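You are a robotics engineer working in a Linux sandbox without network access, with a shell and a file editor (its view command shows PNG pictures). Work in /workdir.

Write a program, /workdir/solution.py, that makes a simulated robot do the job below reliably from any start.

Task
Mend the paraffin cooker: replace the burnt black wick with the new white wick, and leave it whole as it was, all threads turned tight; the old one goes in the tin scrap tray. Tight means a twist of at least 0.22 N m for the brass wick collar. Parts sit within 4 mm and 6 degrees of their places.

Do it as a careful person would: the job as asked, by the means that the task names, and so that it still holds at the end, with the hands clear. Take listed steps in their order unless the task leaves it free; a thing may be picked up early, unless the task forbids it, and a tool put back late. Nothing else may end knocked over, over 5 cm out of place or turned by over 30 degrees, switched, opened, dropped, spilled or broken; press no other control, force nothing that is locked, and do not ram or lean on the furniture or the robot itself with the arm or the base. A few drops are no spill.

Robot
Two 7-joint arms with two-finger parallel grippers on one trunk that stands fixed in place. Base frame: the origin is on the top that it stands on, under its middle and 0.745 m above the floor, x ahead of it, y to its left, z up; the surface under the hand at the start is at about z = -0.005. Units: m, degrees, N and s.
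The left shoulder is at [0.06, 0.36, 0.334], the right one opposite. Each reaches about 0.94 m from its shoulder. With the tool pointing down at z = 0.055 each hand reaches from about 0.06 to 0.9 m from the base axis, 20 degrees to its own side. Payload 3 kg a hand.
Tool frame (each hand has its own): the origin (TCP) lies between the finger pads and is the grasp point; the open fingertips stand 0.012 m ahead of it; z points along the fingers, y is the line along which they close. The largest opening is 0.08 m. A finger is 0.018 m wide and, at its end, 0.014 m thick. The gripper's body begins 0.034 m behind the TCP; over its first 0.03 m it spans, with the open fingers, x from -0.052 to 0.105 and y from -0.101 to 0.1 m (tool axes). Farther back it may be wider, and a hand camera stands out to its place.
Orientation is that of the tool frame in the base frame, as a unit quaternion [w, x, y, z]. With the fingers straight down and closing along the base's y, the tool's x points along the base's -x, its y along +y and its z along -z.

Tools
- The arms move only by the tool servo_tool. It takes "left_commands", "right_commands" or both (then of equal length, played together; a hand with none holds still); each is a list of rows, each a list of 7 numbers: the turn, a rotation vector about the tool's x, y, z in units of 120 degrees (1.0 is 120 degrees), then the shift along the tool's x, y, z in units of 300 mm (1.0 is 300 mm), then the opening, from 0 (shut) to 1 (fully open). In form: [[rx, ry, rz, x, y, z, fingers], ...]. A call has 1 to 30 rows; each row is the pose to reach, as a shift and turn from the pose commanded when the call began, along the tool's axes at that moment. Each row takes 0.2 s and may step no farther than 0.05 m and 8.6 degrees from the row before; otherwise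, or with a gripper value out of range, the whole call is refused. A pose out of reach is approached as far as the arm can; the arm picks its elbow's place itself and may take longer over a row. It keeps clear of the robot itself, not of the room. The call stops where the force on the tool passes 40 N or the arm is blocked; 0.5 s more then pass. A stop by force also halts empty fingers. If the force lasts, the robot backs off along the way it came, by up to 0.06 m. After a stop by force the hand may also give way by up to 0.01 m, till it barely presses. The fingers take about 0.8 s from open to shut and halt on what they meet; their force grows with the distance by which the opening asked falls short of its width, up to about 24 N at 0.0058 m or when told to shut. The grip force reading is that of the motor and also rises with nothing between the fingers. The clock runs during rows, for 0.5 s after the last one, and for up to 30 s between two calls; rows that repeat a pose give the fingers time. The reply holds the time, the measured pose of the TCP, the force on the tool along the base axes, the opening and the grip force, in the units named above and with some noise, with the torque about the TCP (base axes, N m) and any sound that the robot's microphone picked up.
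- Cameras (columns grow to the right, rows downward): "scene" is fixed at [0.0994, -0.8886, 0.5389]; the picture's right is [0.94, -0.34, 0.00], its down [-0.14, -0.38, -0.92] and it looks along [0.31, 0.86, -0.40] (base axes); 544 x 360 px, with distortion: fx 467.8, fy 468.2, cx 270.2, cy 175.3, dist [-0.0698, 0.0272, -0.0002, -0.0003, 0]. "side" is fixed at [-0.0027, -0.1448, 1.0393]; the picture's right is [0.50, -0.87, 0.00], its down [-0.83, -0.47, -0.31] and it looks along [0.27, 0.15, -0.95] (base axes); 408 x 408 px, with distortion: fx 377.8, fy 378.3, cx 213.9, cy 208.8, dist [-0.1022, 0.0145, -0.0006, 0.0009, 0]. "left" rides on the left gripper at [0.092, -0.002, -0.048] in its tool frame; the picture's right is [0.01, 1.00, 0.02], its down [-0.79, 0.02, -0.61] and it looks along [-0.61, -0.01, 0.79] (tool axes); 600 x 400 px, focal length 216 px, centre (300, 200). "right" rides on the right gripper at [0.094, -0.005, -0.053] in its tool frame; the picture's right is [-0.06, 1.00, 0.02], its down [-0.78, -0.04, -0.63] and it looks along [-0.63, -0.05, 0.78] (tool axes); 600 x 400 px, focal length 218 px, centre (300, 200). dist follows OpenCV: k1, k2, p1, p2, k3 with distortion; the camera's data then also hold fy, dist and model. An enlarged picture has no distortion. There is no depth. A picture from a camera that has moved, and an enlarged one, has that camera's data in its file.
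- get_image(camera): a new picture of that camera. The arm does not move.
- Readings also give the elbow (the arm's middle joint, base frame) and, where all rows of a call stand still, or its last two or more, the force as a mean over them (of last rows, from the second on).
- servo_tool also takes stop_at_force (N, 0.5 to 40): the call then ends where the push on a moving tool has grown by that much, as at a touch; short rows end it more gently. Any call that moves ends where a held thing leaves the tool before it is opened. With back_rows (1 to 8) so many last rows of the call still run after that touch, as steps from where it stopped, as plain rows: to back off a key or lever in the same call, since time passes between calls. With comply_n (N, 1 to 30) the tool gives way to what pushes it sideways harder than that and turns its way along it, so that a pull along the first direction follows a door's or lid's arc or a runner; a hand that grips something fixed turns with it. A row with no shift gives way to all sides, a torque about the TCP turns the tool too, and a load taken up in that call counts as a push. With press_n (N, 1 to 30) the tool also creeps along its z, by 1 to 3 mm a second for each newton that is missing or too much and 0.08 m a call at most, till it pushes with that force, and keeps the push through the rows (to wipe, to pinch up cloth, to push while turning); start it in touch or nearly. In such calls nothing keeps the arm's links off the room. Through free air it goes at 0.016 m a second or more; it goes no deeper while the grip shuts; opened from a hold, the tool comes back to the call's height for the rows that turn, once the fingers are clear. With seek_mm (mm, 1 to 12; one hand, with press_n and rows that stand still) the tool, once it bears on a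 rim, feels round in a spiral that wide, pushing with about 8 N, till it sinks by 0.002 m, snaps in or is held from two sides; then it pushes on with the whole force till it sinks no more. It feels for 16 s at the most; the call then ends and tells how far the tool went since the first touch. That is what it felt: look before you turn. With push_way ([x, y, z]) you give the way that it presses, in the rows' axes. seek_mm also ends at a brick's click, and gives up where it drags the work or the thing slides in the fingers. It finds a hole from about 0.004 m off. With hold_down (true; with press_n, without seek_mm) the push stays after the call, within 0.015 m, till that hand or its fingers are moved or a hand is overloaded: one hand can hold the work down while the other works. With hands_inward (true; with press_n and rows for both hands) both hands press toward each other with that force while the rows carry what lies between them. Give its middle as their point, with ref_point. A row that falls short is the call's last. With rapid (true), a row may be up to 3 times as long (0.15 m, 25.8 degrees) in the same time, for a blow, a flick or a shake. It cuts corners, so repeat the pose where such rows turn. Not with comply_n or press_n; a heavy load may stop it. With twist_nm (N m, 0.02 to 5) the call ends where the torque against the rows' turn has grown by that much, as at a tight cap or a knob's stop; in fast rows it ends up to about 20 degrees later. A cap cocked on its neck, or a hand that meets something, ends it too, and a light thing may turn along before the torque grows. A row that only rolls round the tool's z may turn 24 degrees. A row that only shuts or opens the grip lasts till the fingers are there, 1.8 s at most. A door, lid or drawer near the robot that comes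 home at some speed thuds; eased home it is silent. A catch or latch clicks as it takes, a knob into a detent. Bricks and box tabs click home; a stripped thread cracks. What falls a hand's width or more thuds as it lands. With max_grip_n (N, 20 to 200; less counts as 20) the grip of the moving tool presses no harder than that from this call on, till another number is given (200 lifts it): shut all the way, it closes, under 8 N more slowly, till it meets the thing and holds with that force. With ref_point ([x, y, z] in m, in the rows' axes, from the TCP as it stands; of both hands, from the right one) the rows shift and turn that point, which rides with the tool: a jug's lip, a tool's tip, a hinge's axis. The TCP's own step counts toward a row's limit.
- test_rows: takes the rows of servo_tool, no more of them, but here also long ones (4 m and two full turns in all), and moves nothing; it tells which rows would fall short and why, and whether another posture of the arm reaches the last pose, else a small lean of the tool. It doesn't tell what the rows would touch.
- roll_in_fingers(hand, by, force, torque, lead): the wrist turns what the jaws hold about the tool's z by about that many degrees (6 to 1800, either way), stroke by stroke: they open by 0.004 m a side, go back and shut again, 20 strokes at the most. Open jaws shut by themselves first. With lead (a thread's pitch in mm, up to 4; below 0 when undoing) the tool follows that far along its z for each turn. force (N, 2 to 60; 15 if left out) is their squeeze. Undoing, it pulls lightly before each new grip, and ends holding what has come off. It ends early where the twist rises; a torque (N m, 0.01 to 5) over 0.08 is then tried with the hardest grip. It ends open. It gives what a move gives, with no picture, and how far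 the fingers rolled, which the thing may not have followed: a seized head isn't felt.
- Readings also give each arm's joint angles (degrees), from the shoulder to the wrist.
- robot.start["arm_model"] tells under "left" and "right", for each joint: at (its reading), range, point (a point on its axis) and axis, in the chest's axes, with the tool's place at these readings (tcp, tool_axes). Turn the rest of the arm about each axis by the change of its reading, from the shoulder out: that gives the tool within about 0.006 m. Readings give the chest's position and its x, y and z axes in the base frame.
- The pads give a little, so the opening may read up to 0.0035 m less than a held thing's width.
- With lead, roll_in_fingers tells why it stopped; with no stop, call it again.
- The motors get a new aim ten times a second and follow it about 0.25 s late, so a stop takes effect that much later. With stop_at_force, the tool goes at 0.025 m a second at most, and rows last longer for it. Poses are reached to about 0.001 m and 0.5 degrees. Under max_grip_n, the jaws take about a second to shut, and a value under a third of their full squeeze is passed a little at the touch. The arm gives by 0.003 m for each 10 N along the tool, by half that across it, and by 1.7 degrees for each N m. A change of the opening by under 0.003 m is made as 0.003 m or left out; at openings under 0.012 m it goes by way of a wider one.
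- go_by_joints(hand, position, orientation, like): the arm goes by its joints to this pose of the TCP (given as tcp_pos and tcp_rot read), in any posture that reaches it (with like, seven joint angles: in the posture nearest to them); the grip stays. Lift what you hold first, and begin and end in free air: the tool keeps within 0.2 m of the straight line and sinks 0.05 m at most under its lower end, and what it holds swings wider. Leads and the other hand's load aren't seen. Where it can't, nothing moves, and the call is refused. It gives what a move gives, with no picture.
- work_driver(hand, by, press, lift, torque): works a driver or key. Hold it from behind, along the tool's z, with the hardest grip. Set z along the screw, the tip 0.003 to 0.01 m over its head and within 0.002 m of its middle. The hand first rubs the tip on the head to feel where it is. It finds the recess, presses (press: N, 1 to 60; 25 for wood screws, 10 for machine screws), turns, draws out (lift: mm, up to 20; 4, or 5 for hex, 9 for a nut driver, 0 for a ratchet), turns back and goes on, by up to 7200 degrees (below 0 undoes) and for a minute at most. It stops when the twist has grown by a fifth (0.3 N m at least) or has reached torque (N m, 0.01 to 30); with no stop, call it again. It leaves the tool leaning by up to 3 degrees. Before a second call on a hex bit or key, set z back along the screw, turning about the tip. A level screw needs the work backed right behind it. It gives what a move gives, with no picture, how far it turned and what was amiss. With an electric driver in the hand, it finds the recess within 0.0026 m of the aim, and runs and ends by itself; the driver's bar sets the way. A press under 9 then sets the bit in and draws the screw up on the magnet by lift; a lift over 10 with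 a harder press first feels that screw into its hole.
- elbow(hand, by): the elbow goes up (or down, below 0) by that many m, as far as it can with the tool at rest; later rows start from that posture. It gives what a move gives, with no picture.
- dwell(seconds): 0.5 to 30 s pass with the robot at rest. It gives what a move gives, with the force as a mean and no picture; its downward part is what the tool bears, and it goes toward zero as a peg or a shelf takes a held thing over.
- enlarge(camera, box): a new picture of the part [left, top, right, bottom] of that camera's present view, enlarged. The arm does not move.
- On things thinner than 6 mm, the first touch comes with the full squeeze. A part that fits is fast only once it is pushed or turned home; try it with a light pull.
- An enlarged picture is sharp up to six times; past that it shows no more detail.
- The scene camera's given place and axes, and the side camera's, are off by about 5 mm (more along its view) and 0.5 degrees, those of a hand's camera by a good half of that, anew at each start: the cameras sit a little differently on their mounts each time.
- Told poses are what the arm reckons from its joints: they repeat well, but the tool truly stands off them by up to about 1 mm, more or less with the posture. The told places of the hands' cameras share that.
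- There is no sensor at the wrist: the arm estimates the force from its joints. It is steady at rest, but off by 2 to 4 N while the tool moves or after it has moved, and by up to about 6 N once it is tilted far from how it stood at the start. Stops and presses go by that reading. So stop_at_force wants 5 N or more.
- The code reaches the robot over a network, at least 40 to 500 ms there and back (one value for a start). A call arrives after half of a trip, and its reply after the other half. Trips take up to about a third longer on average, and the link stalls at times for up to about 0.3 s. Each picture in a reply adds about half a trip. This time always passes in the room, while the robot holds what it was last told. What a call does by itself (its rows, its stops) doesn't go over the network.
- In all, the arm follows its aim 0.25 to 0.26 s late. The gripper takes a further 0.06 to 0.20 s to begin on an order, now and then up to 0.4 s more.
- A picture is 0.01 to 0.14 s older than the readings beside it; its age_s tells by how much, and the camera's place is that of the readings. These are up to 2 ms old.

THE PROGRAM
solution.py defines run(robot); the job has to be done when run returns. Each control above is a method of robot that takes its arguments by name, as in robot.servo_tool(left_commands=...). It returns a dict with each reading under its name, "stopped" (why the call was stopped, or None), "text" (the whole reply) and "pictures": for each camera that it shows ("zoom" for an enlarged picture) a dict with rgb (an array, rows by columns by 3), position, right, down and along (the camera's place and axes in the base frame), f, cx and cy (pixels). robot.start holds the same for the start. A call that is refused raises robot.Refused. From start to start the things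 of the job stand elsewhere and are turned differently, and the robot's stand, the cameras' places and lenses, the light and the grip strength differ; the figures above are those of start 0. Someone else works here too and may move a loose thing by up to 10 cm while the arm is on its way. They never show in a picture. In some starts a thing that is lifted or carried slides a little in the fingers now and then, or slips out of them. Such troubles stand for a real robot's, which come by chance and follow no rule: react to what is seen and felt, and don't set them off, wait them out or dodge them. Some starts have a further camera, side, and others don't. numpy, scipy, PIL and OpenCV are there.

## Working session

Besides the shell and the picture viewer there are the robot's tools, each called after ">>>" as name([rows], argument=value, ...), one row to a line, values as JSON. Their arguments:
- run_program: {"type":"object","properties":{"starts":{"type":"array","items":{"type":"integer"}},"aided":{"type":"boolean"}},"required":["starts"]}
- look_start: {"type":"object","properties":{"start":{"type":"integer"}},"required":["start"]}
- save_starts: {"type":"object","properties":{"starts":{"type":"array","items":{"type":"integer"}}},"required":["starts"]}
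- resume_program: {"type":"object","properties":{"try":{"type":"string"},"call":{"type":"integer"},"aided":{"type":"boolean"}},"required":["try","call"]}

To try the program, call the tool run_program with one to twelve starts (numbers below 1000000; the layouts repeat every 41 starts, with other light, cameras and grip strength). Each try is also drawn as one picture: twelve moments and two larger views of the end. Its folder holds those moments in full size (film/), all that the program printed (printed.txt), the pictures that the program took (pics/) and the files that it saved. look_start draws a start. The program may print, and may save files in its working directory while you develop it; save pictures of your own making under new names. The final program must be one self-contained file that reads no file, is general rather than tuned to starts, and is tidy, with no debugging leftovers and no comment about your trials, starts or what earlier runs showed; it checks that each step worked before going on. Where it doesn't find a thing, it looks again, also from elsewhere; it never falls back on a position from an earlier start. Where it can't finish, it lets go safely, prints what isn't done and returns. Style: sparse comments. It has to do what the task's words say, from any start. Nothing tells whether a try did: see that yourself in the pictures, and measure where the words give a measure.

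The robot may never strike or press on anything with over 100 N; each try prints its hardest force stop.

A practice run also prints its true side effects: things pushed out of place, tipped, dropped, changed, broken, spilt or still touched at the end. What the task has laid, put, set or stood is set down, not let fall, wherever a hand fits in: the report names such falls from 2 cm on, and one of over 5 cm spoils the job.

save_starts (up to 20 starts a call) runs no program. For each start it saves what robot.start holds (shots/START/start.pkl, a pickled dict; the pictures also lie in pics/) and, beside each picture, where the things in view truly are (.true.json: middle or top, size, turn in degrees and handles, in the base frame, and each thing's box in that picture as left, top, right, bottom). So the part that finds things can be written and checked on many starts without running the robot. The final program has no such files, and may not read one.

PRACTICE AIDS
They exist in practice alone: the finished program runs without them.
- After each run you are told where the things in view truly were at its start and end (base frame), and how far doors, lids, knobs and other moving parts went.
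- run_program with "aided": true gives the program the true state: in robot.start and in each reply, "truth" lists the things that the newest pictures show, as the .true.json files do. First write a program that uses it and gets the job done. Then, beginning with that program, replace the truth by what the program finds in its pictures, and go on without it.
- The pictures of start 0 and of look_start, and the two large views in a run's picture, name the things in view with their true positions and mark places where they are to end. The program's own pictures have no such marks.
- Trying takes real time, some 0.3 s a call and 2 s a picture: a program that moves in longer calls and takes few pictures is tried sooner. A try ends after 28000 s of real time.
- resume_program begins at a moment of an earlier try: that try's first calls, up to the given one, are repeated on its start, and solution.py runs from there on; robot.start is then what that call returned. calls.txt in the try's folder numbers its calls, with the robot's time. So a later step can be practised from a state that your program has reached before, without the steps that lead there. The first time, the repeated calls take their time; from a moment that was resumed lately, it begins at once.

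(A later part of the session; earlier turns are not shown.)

View /workdir/v/a.png

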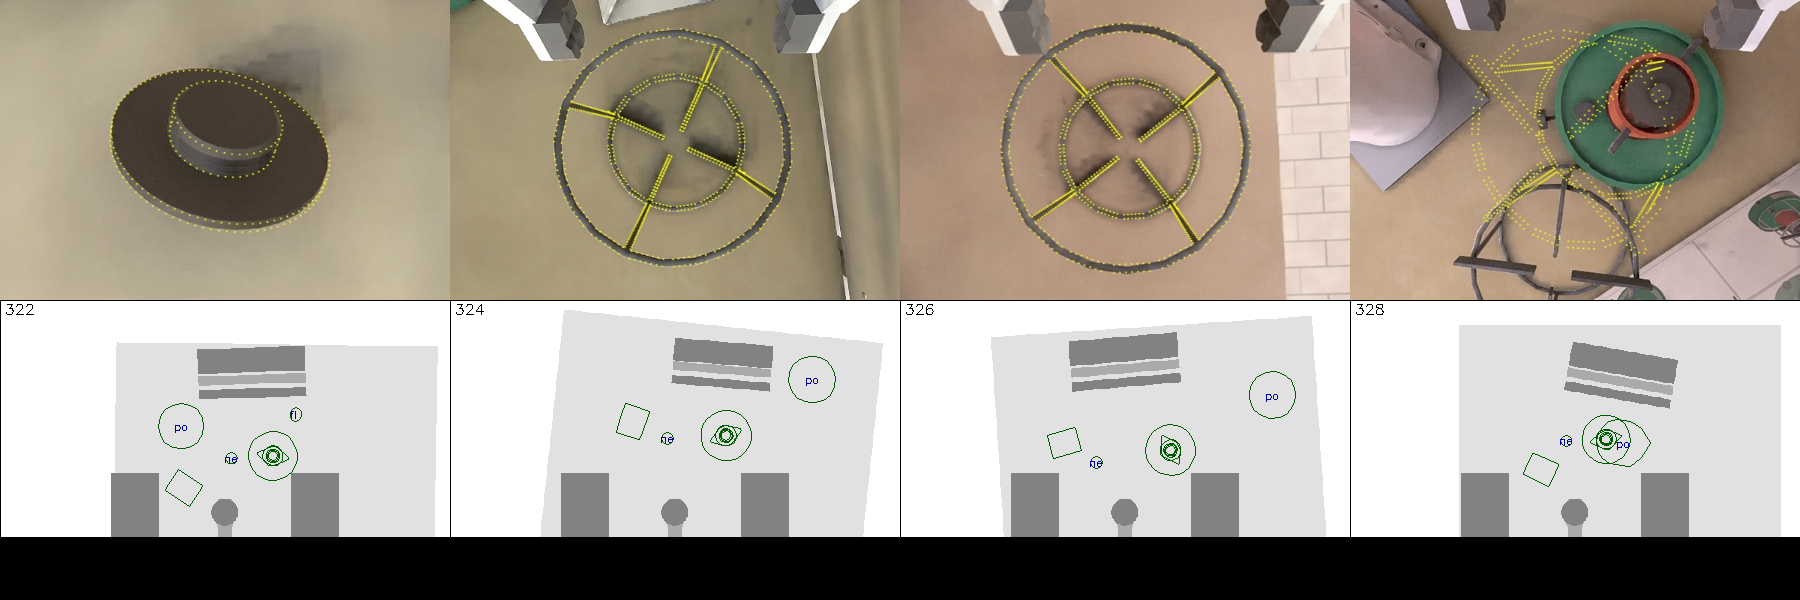

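```bash
cd /workdir && wc -l src/*.py && cat src/d_arm.py
```

```text
  140 src/a_geom.py
  365 src/b_models.py
  223 src/c_vision.py
  204 src/d_arm.py
  170 src/e_find.py
  316 src/f_plan.py
  575 src/g_job.py
 1993 total
# ---------------------------------------------------------------- arms

def facing(yaw, pitch=0.0):
    """Fingers down with the camera looking toward yaw; pitch raises the camera's side."""
    return rot("z", yaw) @ rot("y", 180 + pitch)


def eased(length):
    """Shares of a way of so many full-speed rows, starting and ending gently."""
    for n in itertools.count(1):
        speeds = np.minimum(np.minimum(np.arange(n), np.arange(n)[::-1]) * 0.4 + 0.2, 1)
        if speeds.sum() >= length:
            return np.cumsum(speeds) / speeds.sum()


class Arm:
    UPPER, FORE, CROOK, WRIST, HAND = 0.3266, 0.3928, 0.2116, 0.088, 0.207
    GIVE = 0.0003  # metres a newton, along the tool

    def __init__(self, robot, side, readings):
        self.robot, self.side, self.readings = robot, side, readings
        model = readings["arm_model"][side]
        self.shoulder = np.add(readings["chest position"], model["point"][0])
        self.sense = np.sign(model["axis"][0][2])
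        self.mid_roll = np.mean(model["range"][6]) * np.sign(np.dot(model["axis"][6], model["tool_axes"][2]))
        self.aim, self.opening, self.fix = self.pose, WIDE, np.zeros(6)
        self.stride = 18  # rows between checks of the elbow; fewer beside a wall
        self.lens = self.call("get_image", camera=side)["pictures"][side]
        self.mount = self.view(self.lens).mount

    def call(self, name, **arguments):
        try:
            reply = getattr(self.robot, name)(**arguments)
        except self.robot.Refused as refusal:
            note('REFUSED', refusal)  #dev
            raise Again from refusal
        self.readings.update(reply)
        return reply

    def reading(self, name):
        return np.array(self.readings[f"{self.side}_{name}"], float)

    @property
    def pose(self):
        T = shift(*self.reading("tcp_pos"))
        T[:3, :3] = Rotation.from_quat(np.roll(self.reading("tcp_rot"), -1)).as_matrix()
        return T

    @property
    def width(self):
        return float(self.reading("width"))

    @property
    def yaw(self):
        return self.polar(self.pose)[3]

    def posture(self, T):
        """Elbow, wrist, the last joint's roll and the slack in reach (m) at tool poses T."""
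        z = T[..., :3, 2]
        flange = T[..., :3, 3] - self.HAND * z - self.shoulder
        hinge = unit(np.cross(UP, flange))
        for _ in range(5):
            out = unit(np.cross(z, hinge))
            wrist = flange - self.WRIST * out
            far, level = norm(wrist), unit(wrist * [1, 1, 0])
            fold = np.clip((self.UPPER ** 2 + far ** 2 - self.FORE ** 2) / (2 * self.UPPER * far), -1, 1)
            rise = (np.arcsin(wrist[..., 2] / far) + np.arccos(fold))[..., None]
            elbow = self.UPPER * (level * np.cos(rise) + UP * np.sin(rise))
            side, line = np.cross(UP, level), unit(wrist - elbow)
            fore = line * np.cos(self.CROOK) + np.cross(side, line) * np.sin(self.CROOK)
            hinge = unit(np.cross(fore, z) + 1e-6 * side)
            hinge *= np.sign(dot(hinge, side))[..., None]
        bend = np.degrees(np.arctan2(dot(np.cross(fore, z), side), dot(fore, z)))
        roll = wrap(np.degrees(np.arctan2(dot(T[..., :3, 1], out), -dot(T[..., :3, 0], out))) - self.mid_roll)
        slack = np.min([far - 0.225, 0.7 - far, (bend - 4) / 400, (150 - bend) / 400,
                        (152 - abs(roll)) / 1000, level[..., 0] + 0.5], 0)
        return elbow + self.shoulder, wrist + self.shoulder, roll, slack

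    def links(self, poses):
        """Centres and radii of balls that cover the forearm, which bulges to its left, and the wrist."""
        elbow, wrist = self.posture(poses)[:2]
        flange, along = place(poses, np.outer([-0.13, -0.23, -self.HAND], UP)), poses[:, :3, 2]
        fore = np.linspace(elbow, wrist, 5, axis=1)
        bulge = fore[:, 3:] + 0.05 * unit(np.cross(flange[:, 2] - wrist, along))[:, None]
        return np.concatenate([fore, bulge, flange[:, :2]], 1), np.array([0.085] * 7 + [0.055, 0.06])

    def polar(self, T):
        """Radius and bearing from the shoulder, height, unwound yaw and the tool's lean."""
        p = T[:3, 3] - self.shoulder
        upright = T @ rot("y", 180)
        yaw = bearing([upright[0, 0] + upright[1, 1], upright[1, 0] - upright[0, 1]])
        near = bearing(p) - self.posture(T)[2] - self.mid_roll
        return np.array([norm(p[:2]), bearing(p), p[2], near + wrap(yaw - near),
                         *turn_of(inv(facing(yaw)) @ T)[:2]])

    def between(self, a, b, shares, bulge=0.0):
        """Poses on the way from a to b, swinging round the shoulder."""
        qa, qb, poses = self.polar(a), self.polar(b), []
        for t in shares:
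            r, angle, z, yaw, *lean = qa + t * (qb - qa)
            place = self.shoulder + (r + bulge * np.sin(np.pi * t)) * way(angle) + z * UP
            poses.append(shift(*place) @ facing(yaw) @ turn([*lean, 0]))
        return np.array(poses)

    def bodies(self, T):
        joints = 1000 * np.array([self.shoulder, *self.posture(T)[:2], *apply(T, np.outer([-0.22, -0.12], UP))])
        x, y, z = joints[0]
        links = Shape([(0, 135, z - 75, z + 70, x, y)], rods=list(zip(joints, joints[1:], (100, 90, 70, 55))), pace=9)
        return [Body(links), Body(HAND, T), Body(PADS, T)]

    def send(self, steps, **options):
        """Play rows of turns (degrees) and shifts (m). Returns why it stopped, if it did."""
        rows = [[*map(float, np.r_[s[:3] / 120, s[3:] / 0.3]), float(self.opening / WIDE)] for s in steps]
        stopped = self.call("servo_tool", **{f"{self.side}_commands": rows}, **options)["stopped"]
        miss = inv(self.pose) @ self.aim @ shift(*steps[-1][3:]) @ turn(steps[-1][:3])
        share = 0 if stopped or apart(miss, np.eye(4)) > 0.003 else 0.6
        self.aim = self.pose @ shift(*share * miss[:3, 3]) @ turn(share * turn_of(miss))
        if self.opening == 0 and (self.width < 0.001 or "left the tool" in (stopped or "")):
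            raise Lost
        return stopped

    def play(self, poses, **options):
        steps = inv(self.aim) @ poses
        stopped = self.send(np.hstack([turn_of(steps), steps[:, :3, 3]]), **options)
        return stopped or ("out of reach" if apart(self.pose, poses[-1]) > 0.008 else None)

    def move(self, goal, pace=0.036, bulge=0.0, rows=None, **options):
        """Go to goal at pace metres a row. Returns why it stopped, if it did.

        With rows, the way is through free air: after so many the elbow is set right, and a stop is backed away from.
        """
        start = self.aim
        if apart(self.pose, goal) < (0.003 if rows else 0.001):
            return None
        probe = self.between(start, goal, np.linspace(0, 1, 13), bulge)
        steps = inv(probe[:-1]) @ probe[1:]
        length = 12 * max(norm(steps[:, :3, 3]).max() / pace, norm(turn_of(steps)).max() / 7.6)
        legs = int(length // (rows or 27)) + 1
        for leg in range(legs):
            poses = self.between(start, goal, (leg + eased(length / legs)) / legs, bulge)
            stopped = self.play(poses, **options)
            if stopped and rows:
                self.move(poses[max(np.argmin([apart(self.pose, T) for T in poses]) - 3, 0)], pace)
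            if rows and length > 3:
                self.square_up()
            if stopped:
                return stopped

    def raise_elbow(self):
        if norm(self.posture(self.pose)[0] - self.reading("elbow")) > max(self.stride / 300, 0.02):
            self.call("elbow", hand=self.side, by=0.3)

    def square_up(self):
        """The elbow drifts aside as the hand turns; bring it back to where posture() has it."""
        self.raise_elbow()
        like = self.reading("joint angles")
        if abs(like[2]) > 12:
            like[0], like[2] = self.sense * self.polar(self.pose)[1], 0
            with contextlib.suppress(Again):
                self.call("go_by_joints", hand=self.side, position=self.reading("tcp_pos").tolist(),
                          orientation=self.reading("tcp_rot").tolist(), like=like.tolist())
            self.aim = self.pose

    def roll(self, degrees, pace, rise=0.0, push=0.0, **options):
        """Turn clockwise about the fingers' axis at pace degrees a row, bearing down with push newtons."""
        shares = np.linspace(0, 1, int(abs(degrees) / pace) + 2)[1:]
        steps = np.outer(np.r_[0, 0, shares, 1, 1] if push else shares, [0, 0, degrees, 0, 0, -rise])
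        steps[:-1, 5] += push * self.GIVE
        stopped = self.send(steps, **options)
        if stopped and push:
            self.ease()
        return stopped

    def ease(self):
        """Stop bearing down."""
        self.play(shift(z=max(self.reading("ft_force")[2], 0) * self.GIVE) @ self.aim[None])

    def feel_way_in(self):
        self.send(np.zeros((4, 6)), press_n=7, seek_mm=3, push_way=(-self.aim[2, :3]).tolist())
        self.ease()

    def jaws(self, opening):
        self.opening = min(opening, WIDE)
        if self.send(np.zeros((1, 6))):
            self.send(np.zeros((1, 6)))

    def view(self, picture):
        return View(picture, Body(hand_shape(self.width), self.pose), self.fix)

    def look(self, points=None):
        """A picture, enlarged to frame the points."""
        if points is not None:
            size = np.array(self.lens["rgb"].shape[1::-1])
            q = apply(inv(self.pose @ self.mount), points)
            uv = [self.lens["cx"], self.lens["cy"]] + self.lens["f"] * q[:, :2] / np.maximum(q[:, 2:], 0.01)
            lo, hi = np.clip(uv.min(0) - 12, 0, size), np.clip(uv.max(0) + 12, 0, size)
            extent = size * max(((hi - lo) / size).max(), 0.2)
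            if extent[0] < 0.95 * size[0]:
                lo = np.clip((lo + hi - extent) / 2, 0, size - extent)
                box = [int(v) for v in (*lo, *(lo + extent))]
                return self.view(self.call("enlarge", camera=self.side, box=box)["pictures"]["zoom"])
        return self.view(self.call("get_image", camera=self.side)["pictures"][self.side])
```

```bash
cd /workdir && cat src/e_find.py
```

```text
# ---------------------------------------------------------------- finding things

def find_cooker(views):
    """Where green surrounds orange, roughly."""
    spots = shifts(grid(np.arange(0, 0.8, 0.008), np.arange(-0.8, 0.8, 0.008), [TOP]))
    around = way(np.arange(0, 360, 20))
    score = 0
    for view in views:
        green = view.tone[..., 1] - view.tone[..., 0]
        deck, casing, table = (sample(green, view.project(place(spots, r * around + z * UP))).mean(1)
                               for r, z in ((0.078, 0.052), (0.03, 0.11), (0.14, 0)))
        score = score + np.maximum(np.minimum(deck - casing, deck - table), 0)
    return spots[score.argmax()]


def in_line(view, body, aside, deep):
    """The body shifted to where this one picture has it, whatever the camera's error."""
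    ray = unit(body.middle - view.eye)
    across = unit(np.cross(ray, view.pose[:3, 1]))
    body = slide([view], body, (aside, aside, deep / 3), axes=np.array([across, np.cross(ray, across), 3 * ray]))
    return fit([view], body, [0.004] * 3 + [0.5] * 3)


def pad_offset(views):
    """Where one camera's pictures have the open fingers, in the tool's axes."""
    views = [copy.copy(view) for view in views]
    for view in views:
        view.hand = view.hand.at(np.eye(4))
    pads = slide(views, Body(PADS), (0.009, 0.009, 0.007), axes=(views[0].pose[:3, :3] * [1, 1, 2]).T)
    return fit(views, pads, [0.003] * 3 + [0] * 3, reaches=(0.001, 0.0005, 0.0003)).pose[:3, 3]


def calibrate(views, cooker, aside, deep):
    """The cooker's place and size together with each camera's error, from several sides."""
    fixes = list({id(view.fix): view.fix for view in views}.values())
    for fix in fixes:
        fix[:3] -= pad_offset([view for view in views if view.fix is fix])
    by_pads = np.array(fixes) * [1, 1, 1, 0, 0, 0]
    pairs = [[(*pair[:4], 12) for pair in pair_edges(v, [in_line(v, cooker, aside, deep)], (), 0.001)]
             for v in views]

    def build(x):
        for fix, value in zip(fixes, by_pads + x[5:].reshape(-1, 6)):
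            fix[:] = value
        pose = shift(x[0], x[1], TOP + x[2] - cooker.pose[2, 3]) @ cooker.pose @ rot("z", x[3])
        return [Body(cooker.shape, pose, cooker.scale + x[4])]

    spread = np.array([0.02, 0.02, 0.008, 3, 0.08] + ([0.0005] * 3 + [0.3] * 3) * len(fixes))
    x = solve(views, build, np.zeros(len(spread)), 10 * spread, pairs, 5)
    return build(refine(views, build, spread, x=x, reaches=(0.001, 0.0006)))[0]


def scan(views, body, ways, spots, tolerance, others):
    """The body set down on each spot at whichever of the turns matches best, and how well that does."""
    laid, own = body.laid(ways), body.at(np.eye(4))
    scores, shown = np.zeros((len(ways), len(spots))), np.full(len(spots), 0.5)
    tiles = np.unique(np.round(spots / 0.14), axis=0, return_inverse=True)[1].ravel()
    for view in views:
        seen = np.any([view.shows(spots + k * own.middle, (view.hand, *others)) for k in (1, 2)], 0)
        shown += seen
        for tile in np.unique(tiles[seen]):
            some = np.flatnonzero(seen & (tiles == tile))
            centre = spots[some].mean(0)
            for row, pose in zip(scores, laid):
                there = body.at(shift(*centre) @ pose)
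                edges, normals = view.outline(there, framed=False)
                few = np.linspace(0, len(edges) - 1, min(len(edges), 64)).astype(int)
                uv = view.project(there.world(edges[few, :3]) + (spots[some] - centre)[:, None])
                row[some] += view.agreement(uv, normals[few], view.pixels(tolerance, centre)).sum(1) / 64
    return shifts(spots) @ laid[scores.argmax(0)], scores.max(0) / shown


def tipped(tilts):
    """Turns that tip an upright thing by these angles, to all sides."""
    return np.array([rot("z", yaw) @ rot("x", a) for a in tilts
                     for yaw in np.linspace(0, 360, 1 + int(30 * way(a)[1]), endpoint=False)])


def peaks(spots, scores, count, apart_by):
    best, scores = [], scores.copy()
    while len(best) < count and scores.max(initial=0) > 0:
        best.append(scores.argmax())
        scores[norm(spots - spots[best[-1]]) < apart_by] = 0
    return best


def likelier(views, kept, found, others):
    """The place found by search only if it is clearly the better one, and the more so the farther off."""
    doubt = 0.03 + min(8 * apart(kept.pose, found.pose), 0.17)
    return found if match(views, found, others) > match(views, kept, others) + doubt else kept


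def on_level(views, body, reach, others, give=0.0):
    """The body moved on its level, within reach, to where the pictures have it."""
    found = slide(views, body, (reach, reach, 0), others)
    lying = abs(body.pose[2, 2]) < 0.99
    if body.folds and not lying:
        found = swivel(views, found, 12, others)
    spread = 0.002, 0.002, give, *[2000 * give * lying] * 2, lying or bool(body.folds)
    kept, found = (fit(views, b, spread, others) for b in (body, found))
    return likelier(views, kept, found, others)


def anyhow(views, body, others):
    """The body moved and turned freely, also end for end, to where the pictures have it nearby."""
    tries, step = [], 0.06 * body.radius
    leans = np.array([turn([a, b, 0]) for a, b in grid(span(10, 5), span(10, 5))])
    nudges = (shifts(grid(*[span(2 * step, step)] * 3))[:, None] @ leans).reshape(-1, 4, 4)
    centre = body.at(np.eye(4)).middle
    for flip in (0, 180):
        found = body.at(body.pose @ about(centre, rot("x", flip)))
        found = slide(views, found, [6 * step] * 3, others, finest=3 * step)
        for tolerance in (step, 0.6 * step):
            found = best_move(views, found, found.pose @ about(centre, nudges) @ inv(found.pose), tolerance, others)
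            if body.folds:
                found = swivel(views, found, 180 / body.folds, others)
            found = fit(views, found, [0.003] * 3 + [4, 4, bool(body.folds)], others, found.pose @ shift(*centre))
        tries.append(found)
    return max(tries, key=lambda found: match(views, found, others) + 0.01 * found.pose[2, 2])


def stretch(views, body, others, spread):
    """Refine the place, turn and size of something that stands on the table."""
    def build(x):
        return [Body(body.shape, shift(*x[:2]) @ body.pose @ rot("z", x[2]), body.scale + x[3], body.folds)]

    return build(refine(views, build, (0.01, 0.01, 4, spread), others, (0.006, 0.004, 0.003, 0.002)))[0]


def find_leaflet(views, near, others):
    tries = []
    for yaw, size in itertools.product(np.arange(-130, -49, 5), (0.94, 1.0, 1.06)):
        body = Body(LEAFLET, shift(*near) @ rot("z", yaw) @ shift(0, 0.25, 0.002), size)
        edges = LEAFLET.edges[::4]
        offsets = grid(span(0.3, 0.012), span(0.17, 0.008), [0]) @ body.pose[:3, :3].T
        score = 0
        for view in views:
            points = body.world(edges[:, :3]) + offsets[:, None]
            uv, normals = view.normals(points, points + edges[:, 3:] @ body.pose[:3, :3].T / 1000)
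            score = score + (view.agreement(uv, normals, 2.8) * sample(view.open, uv / 4)).mean(1)
        tries.append((score.max(), body.at(shift(*offsets[score.argmax()]) @ body.pose)))
    tries = [stretch(views, body, others, 0.05) for _, body in sorted(tries, key=lambda t: -t[0])[:5]]
    return max(tries, key=lambda body: match(views, body, others, 0.002))


def find_table(views, inside, others):
    """The table's right, far and left edges round the points inside, as (outward normal, distance), if all show."""
    centre, along = inside.mean(0), span(0.4, 0.02)
    masks = [view.uncovered(others, centre[2]) for view in views]
    tries = []
    for yaw in span(24, 0.75):
        marks, edges = [], []
        for normal in way(yaw + span(90, 90)):
            side = np.cross(UP, normal)
            out = ((inside - centre) @ normal).max() + np.arange(0.005, 0.6, 0.004)
            points = centre + out[:, None, None] * normal + along[:, None] * side
            votes, seen = 0, 25
            for view, mask in zip(views, masks):
                uv, normals = view.normals(points, points + side / 1000)
                weight = sample(mask, uv / 4)
                votes, seen = votes + (view.agreement(uv, normals, 1.4) * weight).sum(1), seen + weight.sum(1)
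            score = votes / seen
            first = np.argmax(score >= min(0.6 * score.max(), 0.3))
            marks.append(score[first:first + 4].max())
            edges.append((normal, centre @ normal + out[first]))
        tries.append((marks, edges))
    marks, edges = max(tries, key=lambda t: sum(t[0]))
    return edges if min(marks) > 0.1 else []
```

```bash
cd /workdir && cat src/f_plan.py
```

```text
# ---------------------------------------------------------------- planning

class Bench:
    """What stands where, and how the arms get about among it."""

    def __init__(self, arms):
        self.arms, self.arm = arms, arms[-1]
        self.parts = cooker_parts()
        self.stand, self.spreader, self.casing, _, _, self.collar, self.burnt, self.wick = self.parts
        self.wick.seated = False
        self.tank, self.fittings, self.tray = Body(TANK), Body(FITTINGS), Body(TRAY, shift(z=-1), folds=2)
        self.leaflet, self.edges, self.shunned, self.missing, self.booked = None, [], [], [], {}
        self.load, self.grip, self.heading, self.caution = None, None, None, 1
        self.ghosts = []  # where lost parts are likely to be

    @property
    def level(self):
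        return self.tank.pose[2, 3]

    @property
    def built(self):
        return [self.tank, self.fittings] + [part for part in self.parts if part.seated]

    def partner(self, arm):
        return self.arms[arm is self.arms[0]]

    def balk(self, pose):
        self.shunned.append((self.arm, pose))
        raise Again

    def seat(self, part):
        return self.tank.pose @ shift(z=part.metres(part.seat)) @ rot("z", part.yaw)

    def move_cooker(self, pose):
        """Its height is the measure of the table's, so the loose things follow in that."""
        change, rise, built = pose @ inv(self.tank.pose), shift(z=pose[2, 3] - self.level), self.built
        for body in (self.tank, self.fittings, self.tray, *self.parts):
            body.pose = (change if body in built else rise) @ body.pose

    def whole(self, body):
        """A thing with all that is fixed to it, and what may hide it."""
        members = self.built if body is self.tank else [body]
        return joined(*members) if body is self.tank else body, self.covers(*members)

    def put(self, body, found):
        if body is self.tank:
            self.move_cooker(found.pose)
        body.pose, body.scale = found.pose, found.scale

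    def aboard(self, part):
        return bool(norm(self.tank.local(part.middle)[:2]) < 45)

    def covers(self, *but):
        """What may hide a thing from a camera."""
        bodies = [self.tank, self.fittings, *self.parts, self.tray, self.leaflet, Body(MOUNTS)]
        return [body for body in bodies if body not in but]

    def obstacles(self, but=None):
        """Bodies, each with the berth to give it."""
        return ([(part.solid, 0.002 if part.seated else 0.008) for part in self.parts if part is not but]
                + [(body, 0.002) for body in (self.tank, self.fittings, self.tray) if body is not but]
                + [(self.leaflet, 0.015), (Body(MOUNTS), 0.008)])

    def inside(self, points, beyond=(0, 0, 0)):
        return np.min([distance + extra - points @ normal for (normal, distance), extra in zip(self.edges, beyond)], 0)

    def room(self, arm, poses, opening, but=None, grip=None):
        """How far the arm keeps from all but one part, up to 0.03 m; with a grip, it carries that part."""
        points = place(poses, hand_points(opening))
        if grip is not None:
            load = place(poses, but.at(inv(grip)).skin)
            points = np.hstack([points, load, load - 0.02 * self.caution * UP])
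        links, girth = arm.links(poses)
        bodies = self.obstacles(but) + [(body, 0.02) for body in self.partner(arm).idle + self.ghosts]
        gaps = [self.inside(points, OVERHANG), (self.inside(links, OVERHANG) - girth) / 2,
                3 * (points[..., 2] - self.level), links[..., 2] - self.level - girth]
        for body, berth in bodies:
            berth *= self.caution
            gaps += [body.gap(points, berth + 0.03) - berth, body.gap(links, 0.15) - girth - berth]
        return np.min([gap.min(1) for gap in gaps], 0)

    def route(self, arm, start, goal, part=None, grip=None):
        """Legs (pose, bulge) that lead from start to goal over and round the things."""
        ends, hand = np.array([start, goal]), (part.opening if part else WIDE, part, grip)
        at_ends, slack = self.room(arm, ends, *hand) - 0.001, min(arm.posture(ends)[3].min(), 0)
        if at_ends[1] < -0.01:
            return None

        @functools.lru_cache(maxsize=None)
        def margin(leg, height, bulge):
            """The least room on a leg, leaving out what can't be helped near the ends."""
            a, b = (start, raised(start, height), raised(goal, height), goal)[leg:leg + 2]
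            length = abs(arm.polar(a) - arm.polar(b)) @ [1, 0.009, 1, 0.002, 0.002, 0.002] + abs(bulge)
            poses = arm.between(a, b, np.linspace(0, 1, int(length / 0.025) + 2), bulge)
            if arm.posture(poses)[3].min() < slack - 0.008:
                return -1
            room = self.room(arm, poses, *hand)
            gone = norm(poses[:, None, :2, 3] - ends[:, :2, 3])
            return room[room < (at_ends + 0.1 * gone).min(1)].min(initial=1)

        ways = itertools.product(np.arange(ends[:, 2, 3].min(), 0.6, 0.025), span(0.15, 0.05), (0.015, 0.007, 0))
        for height, bulge, need in sorted(ways, key=lambda w: w[0] + abs(w[1]) / 2 - 20 * w[2]):
            if min(margin(0, height, 0), margin(2, height, 0)) >= 0 and margin(1, height, bulge) >= need:
                return [(raised(start, height), 0), (raised(goal, height), bulge), (goal, 0)]

    def detour(self, goal):
        """A route for the arm at work, by way of an easy pose if need be."""
        arm, load = self.arm, (self.load, self.grip)
        legs = self.route(arm, arm.pose, goal, *load)
        for reach, share in itertools.product((0.42, 0.32, 0.52), (0.5, 0, 1)):
            if legs is None:
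                _, angle, _, yaw, *_ = arm.polar(arm.pose) * (1 - share) + arm.polar(goal) * share
                via = shift(*arm.shoulder + reach * way(angle) + 0.06 * UP) @ facing(yaw)
                first, second = self.route(arm, arm.pose, via, *load), self.route(arm, via, goal, *load)
                legs = first and second and first + second
        return legs

    def workable(self, arm, part, poses, costs, rise, least=0.0):
        """The tool poses from which the hand can rise straight up, as (cost, index), cheapest first."""
        corners = hand_points(part.opening)[ConvexHull(hand_points(part.opening)).vertices]
        index = np.flatnonzero((poses[:, 2, :3] @ corners.T).min(1) + poses[:, 2, 3] > self.level + 0.0015)
        poses = poses[index]
        slack = np.minimum(arm.posture(poses)[3], arm.posture(shift(z=rise + 0.03) @ poses)[3])
        slack -= np.where((part is self.collar) & (poses[:, 2, 3] > self.level + 0.05), 0.02, 0.004) + least
        costs = costs[index] + 8 * np.maximum(0.025 - slack, 0)
        failures = sum((np.exp(-norm((poses - T)[:, :2, 3]) / 0.1 - norm((poses - T)[:, :3, 0]))
                        for shy, T in self.shunned if shy is arm), 0 * costs)
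        costs += 0.3 * failures
        order = np.array([k for k in np.argsort(costs) if slack[k] > 0 and failures[k] < 5.5 - 3 * self.caution])
        found, stages = [], [(shift(z=z) @ poses, part.opening) for z in (0, rise / 2, rise, rise + 0.03)]
        stages.append((shifts(part.rise() * part.way_out(poses)) @ poses, WIDE))
        for i in range(0, min(len(order), 1500), 24):
            some, room = order[i:i + 24], 1
            for stage, opening in stages:
                room = np.minimum(room, self.room(arm, stage[some], opening, part))
                some, room = some[room > least], room[room > least]
            found = sorted(found + list(zip(costs[some] + 15 * np.maximum(0.015 - room, 0), index[some])))
            while found and found[0][0] <= costs[order[i + 24:1500]].min(initial=np.inf):
                yield found.pop(0)

    def plan(self, part, places, costs, tilts=None):
        """The best arm, grip and goal. The places are poses for the part or, with tilts, spots to set it on."""
        exact, lift = tilts is None, part.rise(self.aboard(part))
        if not len(places):
            return None
        if self.load:
            choices, lifted = [(0, self.arm, self.grip)], part.pose
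        else:
            grips, dislike = part.grips()
            lifted = shift(z=lift) @ part.pose
            choices = [(cost + 0.05 * (arm is not self.arm), arm, grips[k]) for arm in self.arms
                       for cost, k in self.workable(arm, part, part.pose @ grips, dislike, lift)]
        if not exact:
            falls = [a if a < part.brinks[0] else 130 + abs(a - part.rests[1]) for a in np.abs(tilts)]
            costs = np.add.outer(costs, np.array(falls) / 25).ravel()
        best, plan, tried, goals, rise = np.inf, None, set(), places, part.rise(self.aboard(part.at(places[0])))
        for cost, arm, grip in sorted(choices, key=lambda choice: choice[0]):
            kind = (arm, *np.round(inv(grip)[:3, 2:], 3).ravel())
            if cost + costs.min() >= best or (kind in tried and not exact):
                continue
            tried.add(kind)
            if not exact:
                ways = turns("y", tilts) @ rot("z", 90 - bearing(grip[:, 1]))
                goals = (places[:, None] @ part.laid(ways)).reshape(-1, 4, 4)
            levers = norm((goals @ (grip - shift(*part.at(np.eye(4)).middle)))[:, :2, 3]) * part.awkward
            fair = (cost + costs < best - 0.02) & (levers < 0.048)
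            some, totals = goals[fair], cost + costs[fair]
            tops, outward = some[:, :2, 2], unit(some[:, :2, 3] - arm.shoulder[:2])
            totals += norm(tops) - dot(tops, outward)  # a lying part is easiest to right with its top outward
            totals += abs(arm.posture(some @ grip)[2] - arm.posture(lifted @ grip)[2]) / 1500
            ends = self.workable(arm, part, some @ grip, totals, rise, 0 if exact or part is self.burnt else 0.004)
            for total, k in itertools.islice(ends, 0, 40, 8):
                if total < best and self.route(arm, lifted @ grip, shift(z=rise) @ some[k] @ grip, part, grip):
                    best, plan = total, (arm, grip, some[k])
                if total >= best:
                    break
        return plan

    def spots(self, step, margin, but=None):
        """Places on the bare table."""
        spots = grid(np.arange(0.02, 0.9, step), np.arange(-0.9, 0.9, step), [self.level])
        spots = spots[self.inside(spots) > margin]
        return spots[np.min([body.gap(spots + 0.012 * UP, 0.2) for body, _ in self.obstacles(but)], 0) > margin]

    def parking(self, part):
        """New places on the table where the part has room round it, and their costs."""
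        spots = self.spots(0.04 if part.awkward else 0.025, part.radius + 0.02, part)
        tall, low = 0.13 if part.shape.skin[:, 2].max() > 40 else 0.07, part.awkward or part in self.parts[4:]

        def short(distance, gaps):
            return np.maximum(part.radius + distance - gaps, 0)

        fixed = [body.gap(spots + 0.012 * UP, 0.3) for body in self.covers(*self.parts)]
        costs = 0.3 * norm(spots - part.pose[:3, 3]) + 1.5 * np.maximum(0.22 - spots[:, 0], 0)
        costs += (1.5 + 3.5 * low) * short(0.17, np.min(fixed + [self.inside(spots, (1, 0, 0.05))], 0))
        costs += 8 * short(0.09, np.minimum(self.inside(spots), spots[:, 0]))
        costs += 20 * short(0.15, norm(spots - self.tank.pose[:3, 3]))
        for other in {self.tray, *self.parts} - {part, *self.built}:
            gaps = norm((spots - other.middle)[:, :2])
            costs += 2 * short(0.13, gaps - other.radius) + 4 * short(0.05, gaps - other.radius)
            costs += 20 * short(tall, gaps) * (other is self.tray or not other.away)
        for other, place in self.booked.items():
            costs += 4 * short(tall + 0.07, norm(spots - place)) * (other is not part and self.burnt.seated)
        costs += sum(norm((spots - place)[:, :2]) < 0.05 for place in part.places)
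        if part.awkward and tilt(part.pose) > 120:
            spots, costs = np.vstack([spots, spots + 0.014 * UP]), np.r_[costs, costs + 0.7]
        return turned(shifts(spots), costs, 24)

    def book(self):
        """Keep good places for the collar and the inner sleeve, which come off last and need the most room."""
        for part in self.parts[:6]:
            part.pose = shift(z=-1)
        for part in self.parts[5:3:-1]:
            part.pose = self.seat(part)
            part.pose = self.choose(part, None)[-1]
            self.booked[part] = part.pose[:3, 3]
        for part in self.parts[:6]:
            part.pose = self.seat(part)

    def goals(self, part, base):
        """Places, costs and tilts for plan()."""
        if base is self.tank:
            poses, costs = turned(self.seat(part)[None], [0.5 * (part is not self.wick)], part.folds or 24)
            return poses, costs * (np.arange(len(costs)) > 0) * (not part.awkward)
        if base is self.tray:
            spots = grid(span(0.018, 0.018), span(0.01, 0.01), [0.0035, 0.015])
            tilts = np.r_[part.rests, -part.rests[1]] if part.awkward else [0]
            return *turned(self.tray.pose @ shifts(spots), norm(spots * [10, 10, 60]), 24), tilts
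        return *self.parking(part), part.safe_tilts() if tilt(part.pose) > 30 else [0]

    def staging(self, part, base):
        """Poses on the table from which a hand can take the part to its base, found by planning backward."""
        pose, found = part.pose, []
        nearest = min(self.arms, key=lambda arm: norm(arm.shoulder - part.middle))
        for part.awkward in (False, True)[:1 + (tilt(pose) > 30 and part not in (self.collar, self.stand))]:
            places, costs = self.parking(part)
            costs += norm((places[:, :3, 3] - nearest.shoulder)[:, :2]) > 0.72
            part.pose = self.goals(part, base)[0][0]
            for _ in range(4 if part.awkward else 8):
                plan = self.plan(part, places, costs, [part.rests[1], -part.rests[1]] if part.awkward else [0])
                if not plan:
                    break
                found.append(plan[2])
                costs += 50 * (norm(places[:, :2, 3] - part.at(plan[2]).middle[:2]) < 0.045)
            part.pose = pose
        return turned(np.reshape(found, (-1, 4, 4)), 0.03 * np.arange(len(found)), part.folds or 24)

    def moves(self, part, base):
        """What might be moved where, and by what kind of grip, to bring the part nearer its base; best first."""
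        kinds = [part.awkward] if self.load else [False, True]
        for part.awkward in kinds:
            if base and not (part.awkward and part in (self.collar, self.stand)):
                yield part, base, self.goals(part, base)
        if base and not self.load:
            goals = self.staging(part, base)
            for part.awkward in kinds:
                yield part, None, goals
        for part.awkward in kinds:
            yield part, None, self.goals(part, None)
        for other in sorted(self.parts[:6], key=lambda other: norm(other.middle - part.middle)):
            if other.away and not self.load and norm(other.middle - part.middle) < other.radius + 0.13:
                other.awkward = False
                yield from [(other, None, self.goals(other, None))] * (len(other.places) < 3)

    def choose(self, part, base):
        """The first move that a hand can make, with a narrower berth if need be."""
        part.away = False
        for self.caution in (1, 0.2):
            for mover, target, goals in self.moves(part, base):
                plan = self.plan(mover, *goals)
                if plan:
                    return mover, target, *plan
        raise Trouble(f"no hand can move the {part.name}")

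    def vantage(self, point, distance, but, seen):
        """A tool pose that shows the point, unlike those it was seen from."""
        arm = self.arm
        poses = np.array([facing(yaw, pitch) for yaw in range(0, 360, 15) for pitch in (0, 18, 36)] * 3)
        extra = np.repeat([0, 0.06, 0.12], len(poses) // 3)
        cameras = poses @ arm.mount
        poses[:, :3, 3] = point - cameras[:, :3, 3] - (distance + extra[:, None]) * cameras[:, :3, 2]
        _, _, roll, slack = arm.posture(poses)
        costs = 3 * extra + abs(roll - arm.posture(arm.pose)[2]) / 1000
        for T in seen:
            change = norm(turn_of(inv(T) @ poses))
            costs += np.maximum(80 - change, 0) / 100
            slack[change < 14] = 0
        costs += np.any([body.hides((poses @ arm.mount)[:, :3, 3], point) for body in self.covers(*but)], 0)
        for k in np.argsort(costs):
            if (slack[k] > 0.025 and self.room(arm, poses[k:k + 1], WIDE, self.load, self.grip)[0] > 0.015
                    and self.route(arm, arm.pose, poses[k], self.load, self.grip)):
                return poses[k]

    def resting_pose(self, arm):
        angles = np.sign(arm.shoulder[1]) * np.arange(50, -25, -10)
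        poses = np.array([shift(*arm.shoulder + 0.3 * way(a) + 0.26 * UP) @ facing(a) for a in angles])
        return poses[np.argmax(np.minimum(self.room(arm, poses, WIDE), 0.01))]

    def swing(self, point):
        """The widest run of yaws through which the hand can turn round the collar."""
        arm, collar = self.arm, self.collar
        yaws = bearing(point - arm.shoulder) - arm.mid_roll + span(120, 10)
        poses = np.array([shift(*point + 0.002 * UP) @ facing(yaw) for yaw in yaws])
        runs, count = ndimage.label((arm.posture(poses)[3] > 0) & (self.room(arm, poses, collar.opening, collar) > 0))
        yaws = max((yaws[runs == k + 1] for k in range(count)), key=len, default=[])
        if len(yaws) < 4:
            self.balk(arm.pose)
        return yaws[max(len(yaws) - 21, 0) // 2:][:21]


def turned(poses, costs, count):
    """Each pose at so many turns about its axis."""
    poses = poses[:, None] @ turns("z", np.arange(count) * 360 / count)
    return poses.reshape(-1, 4, 4), np.repeat(costs, count).astype(float)
```

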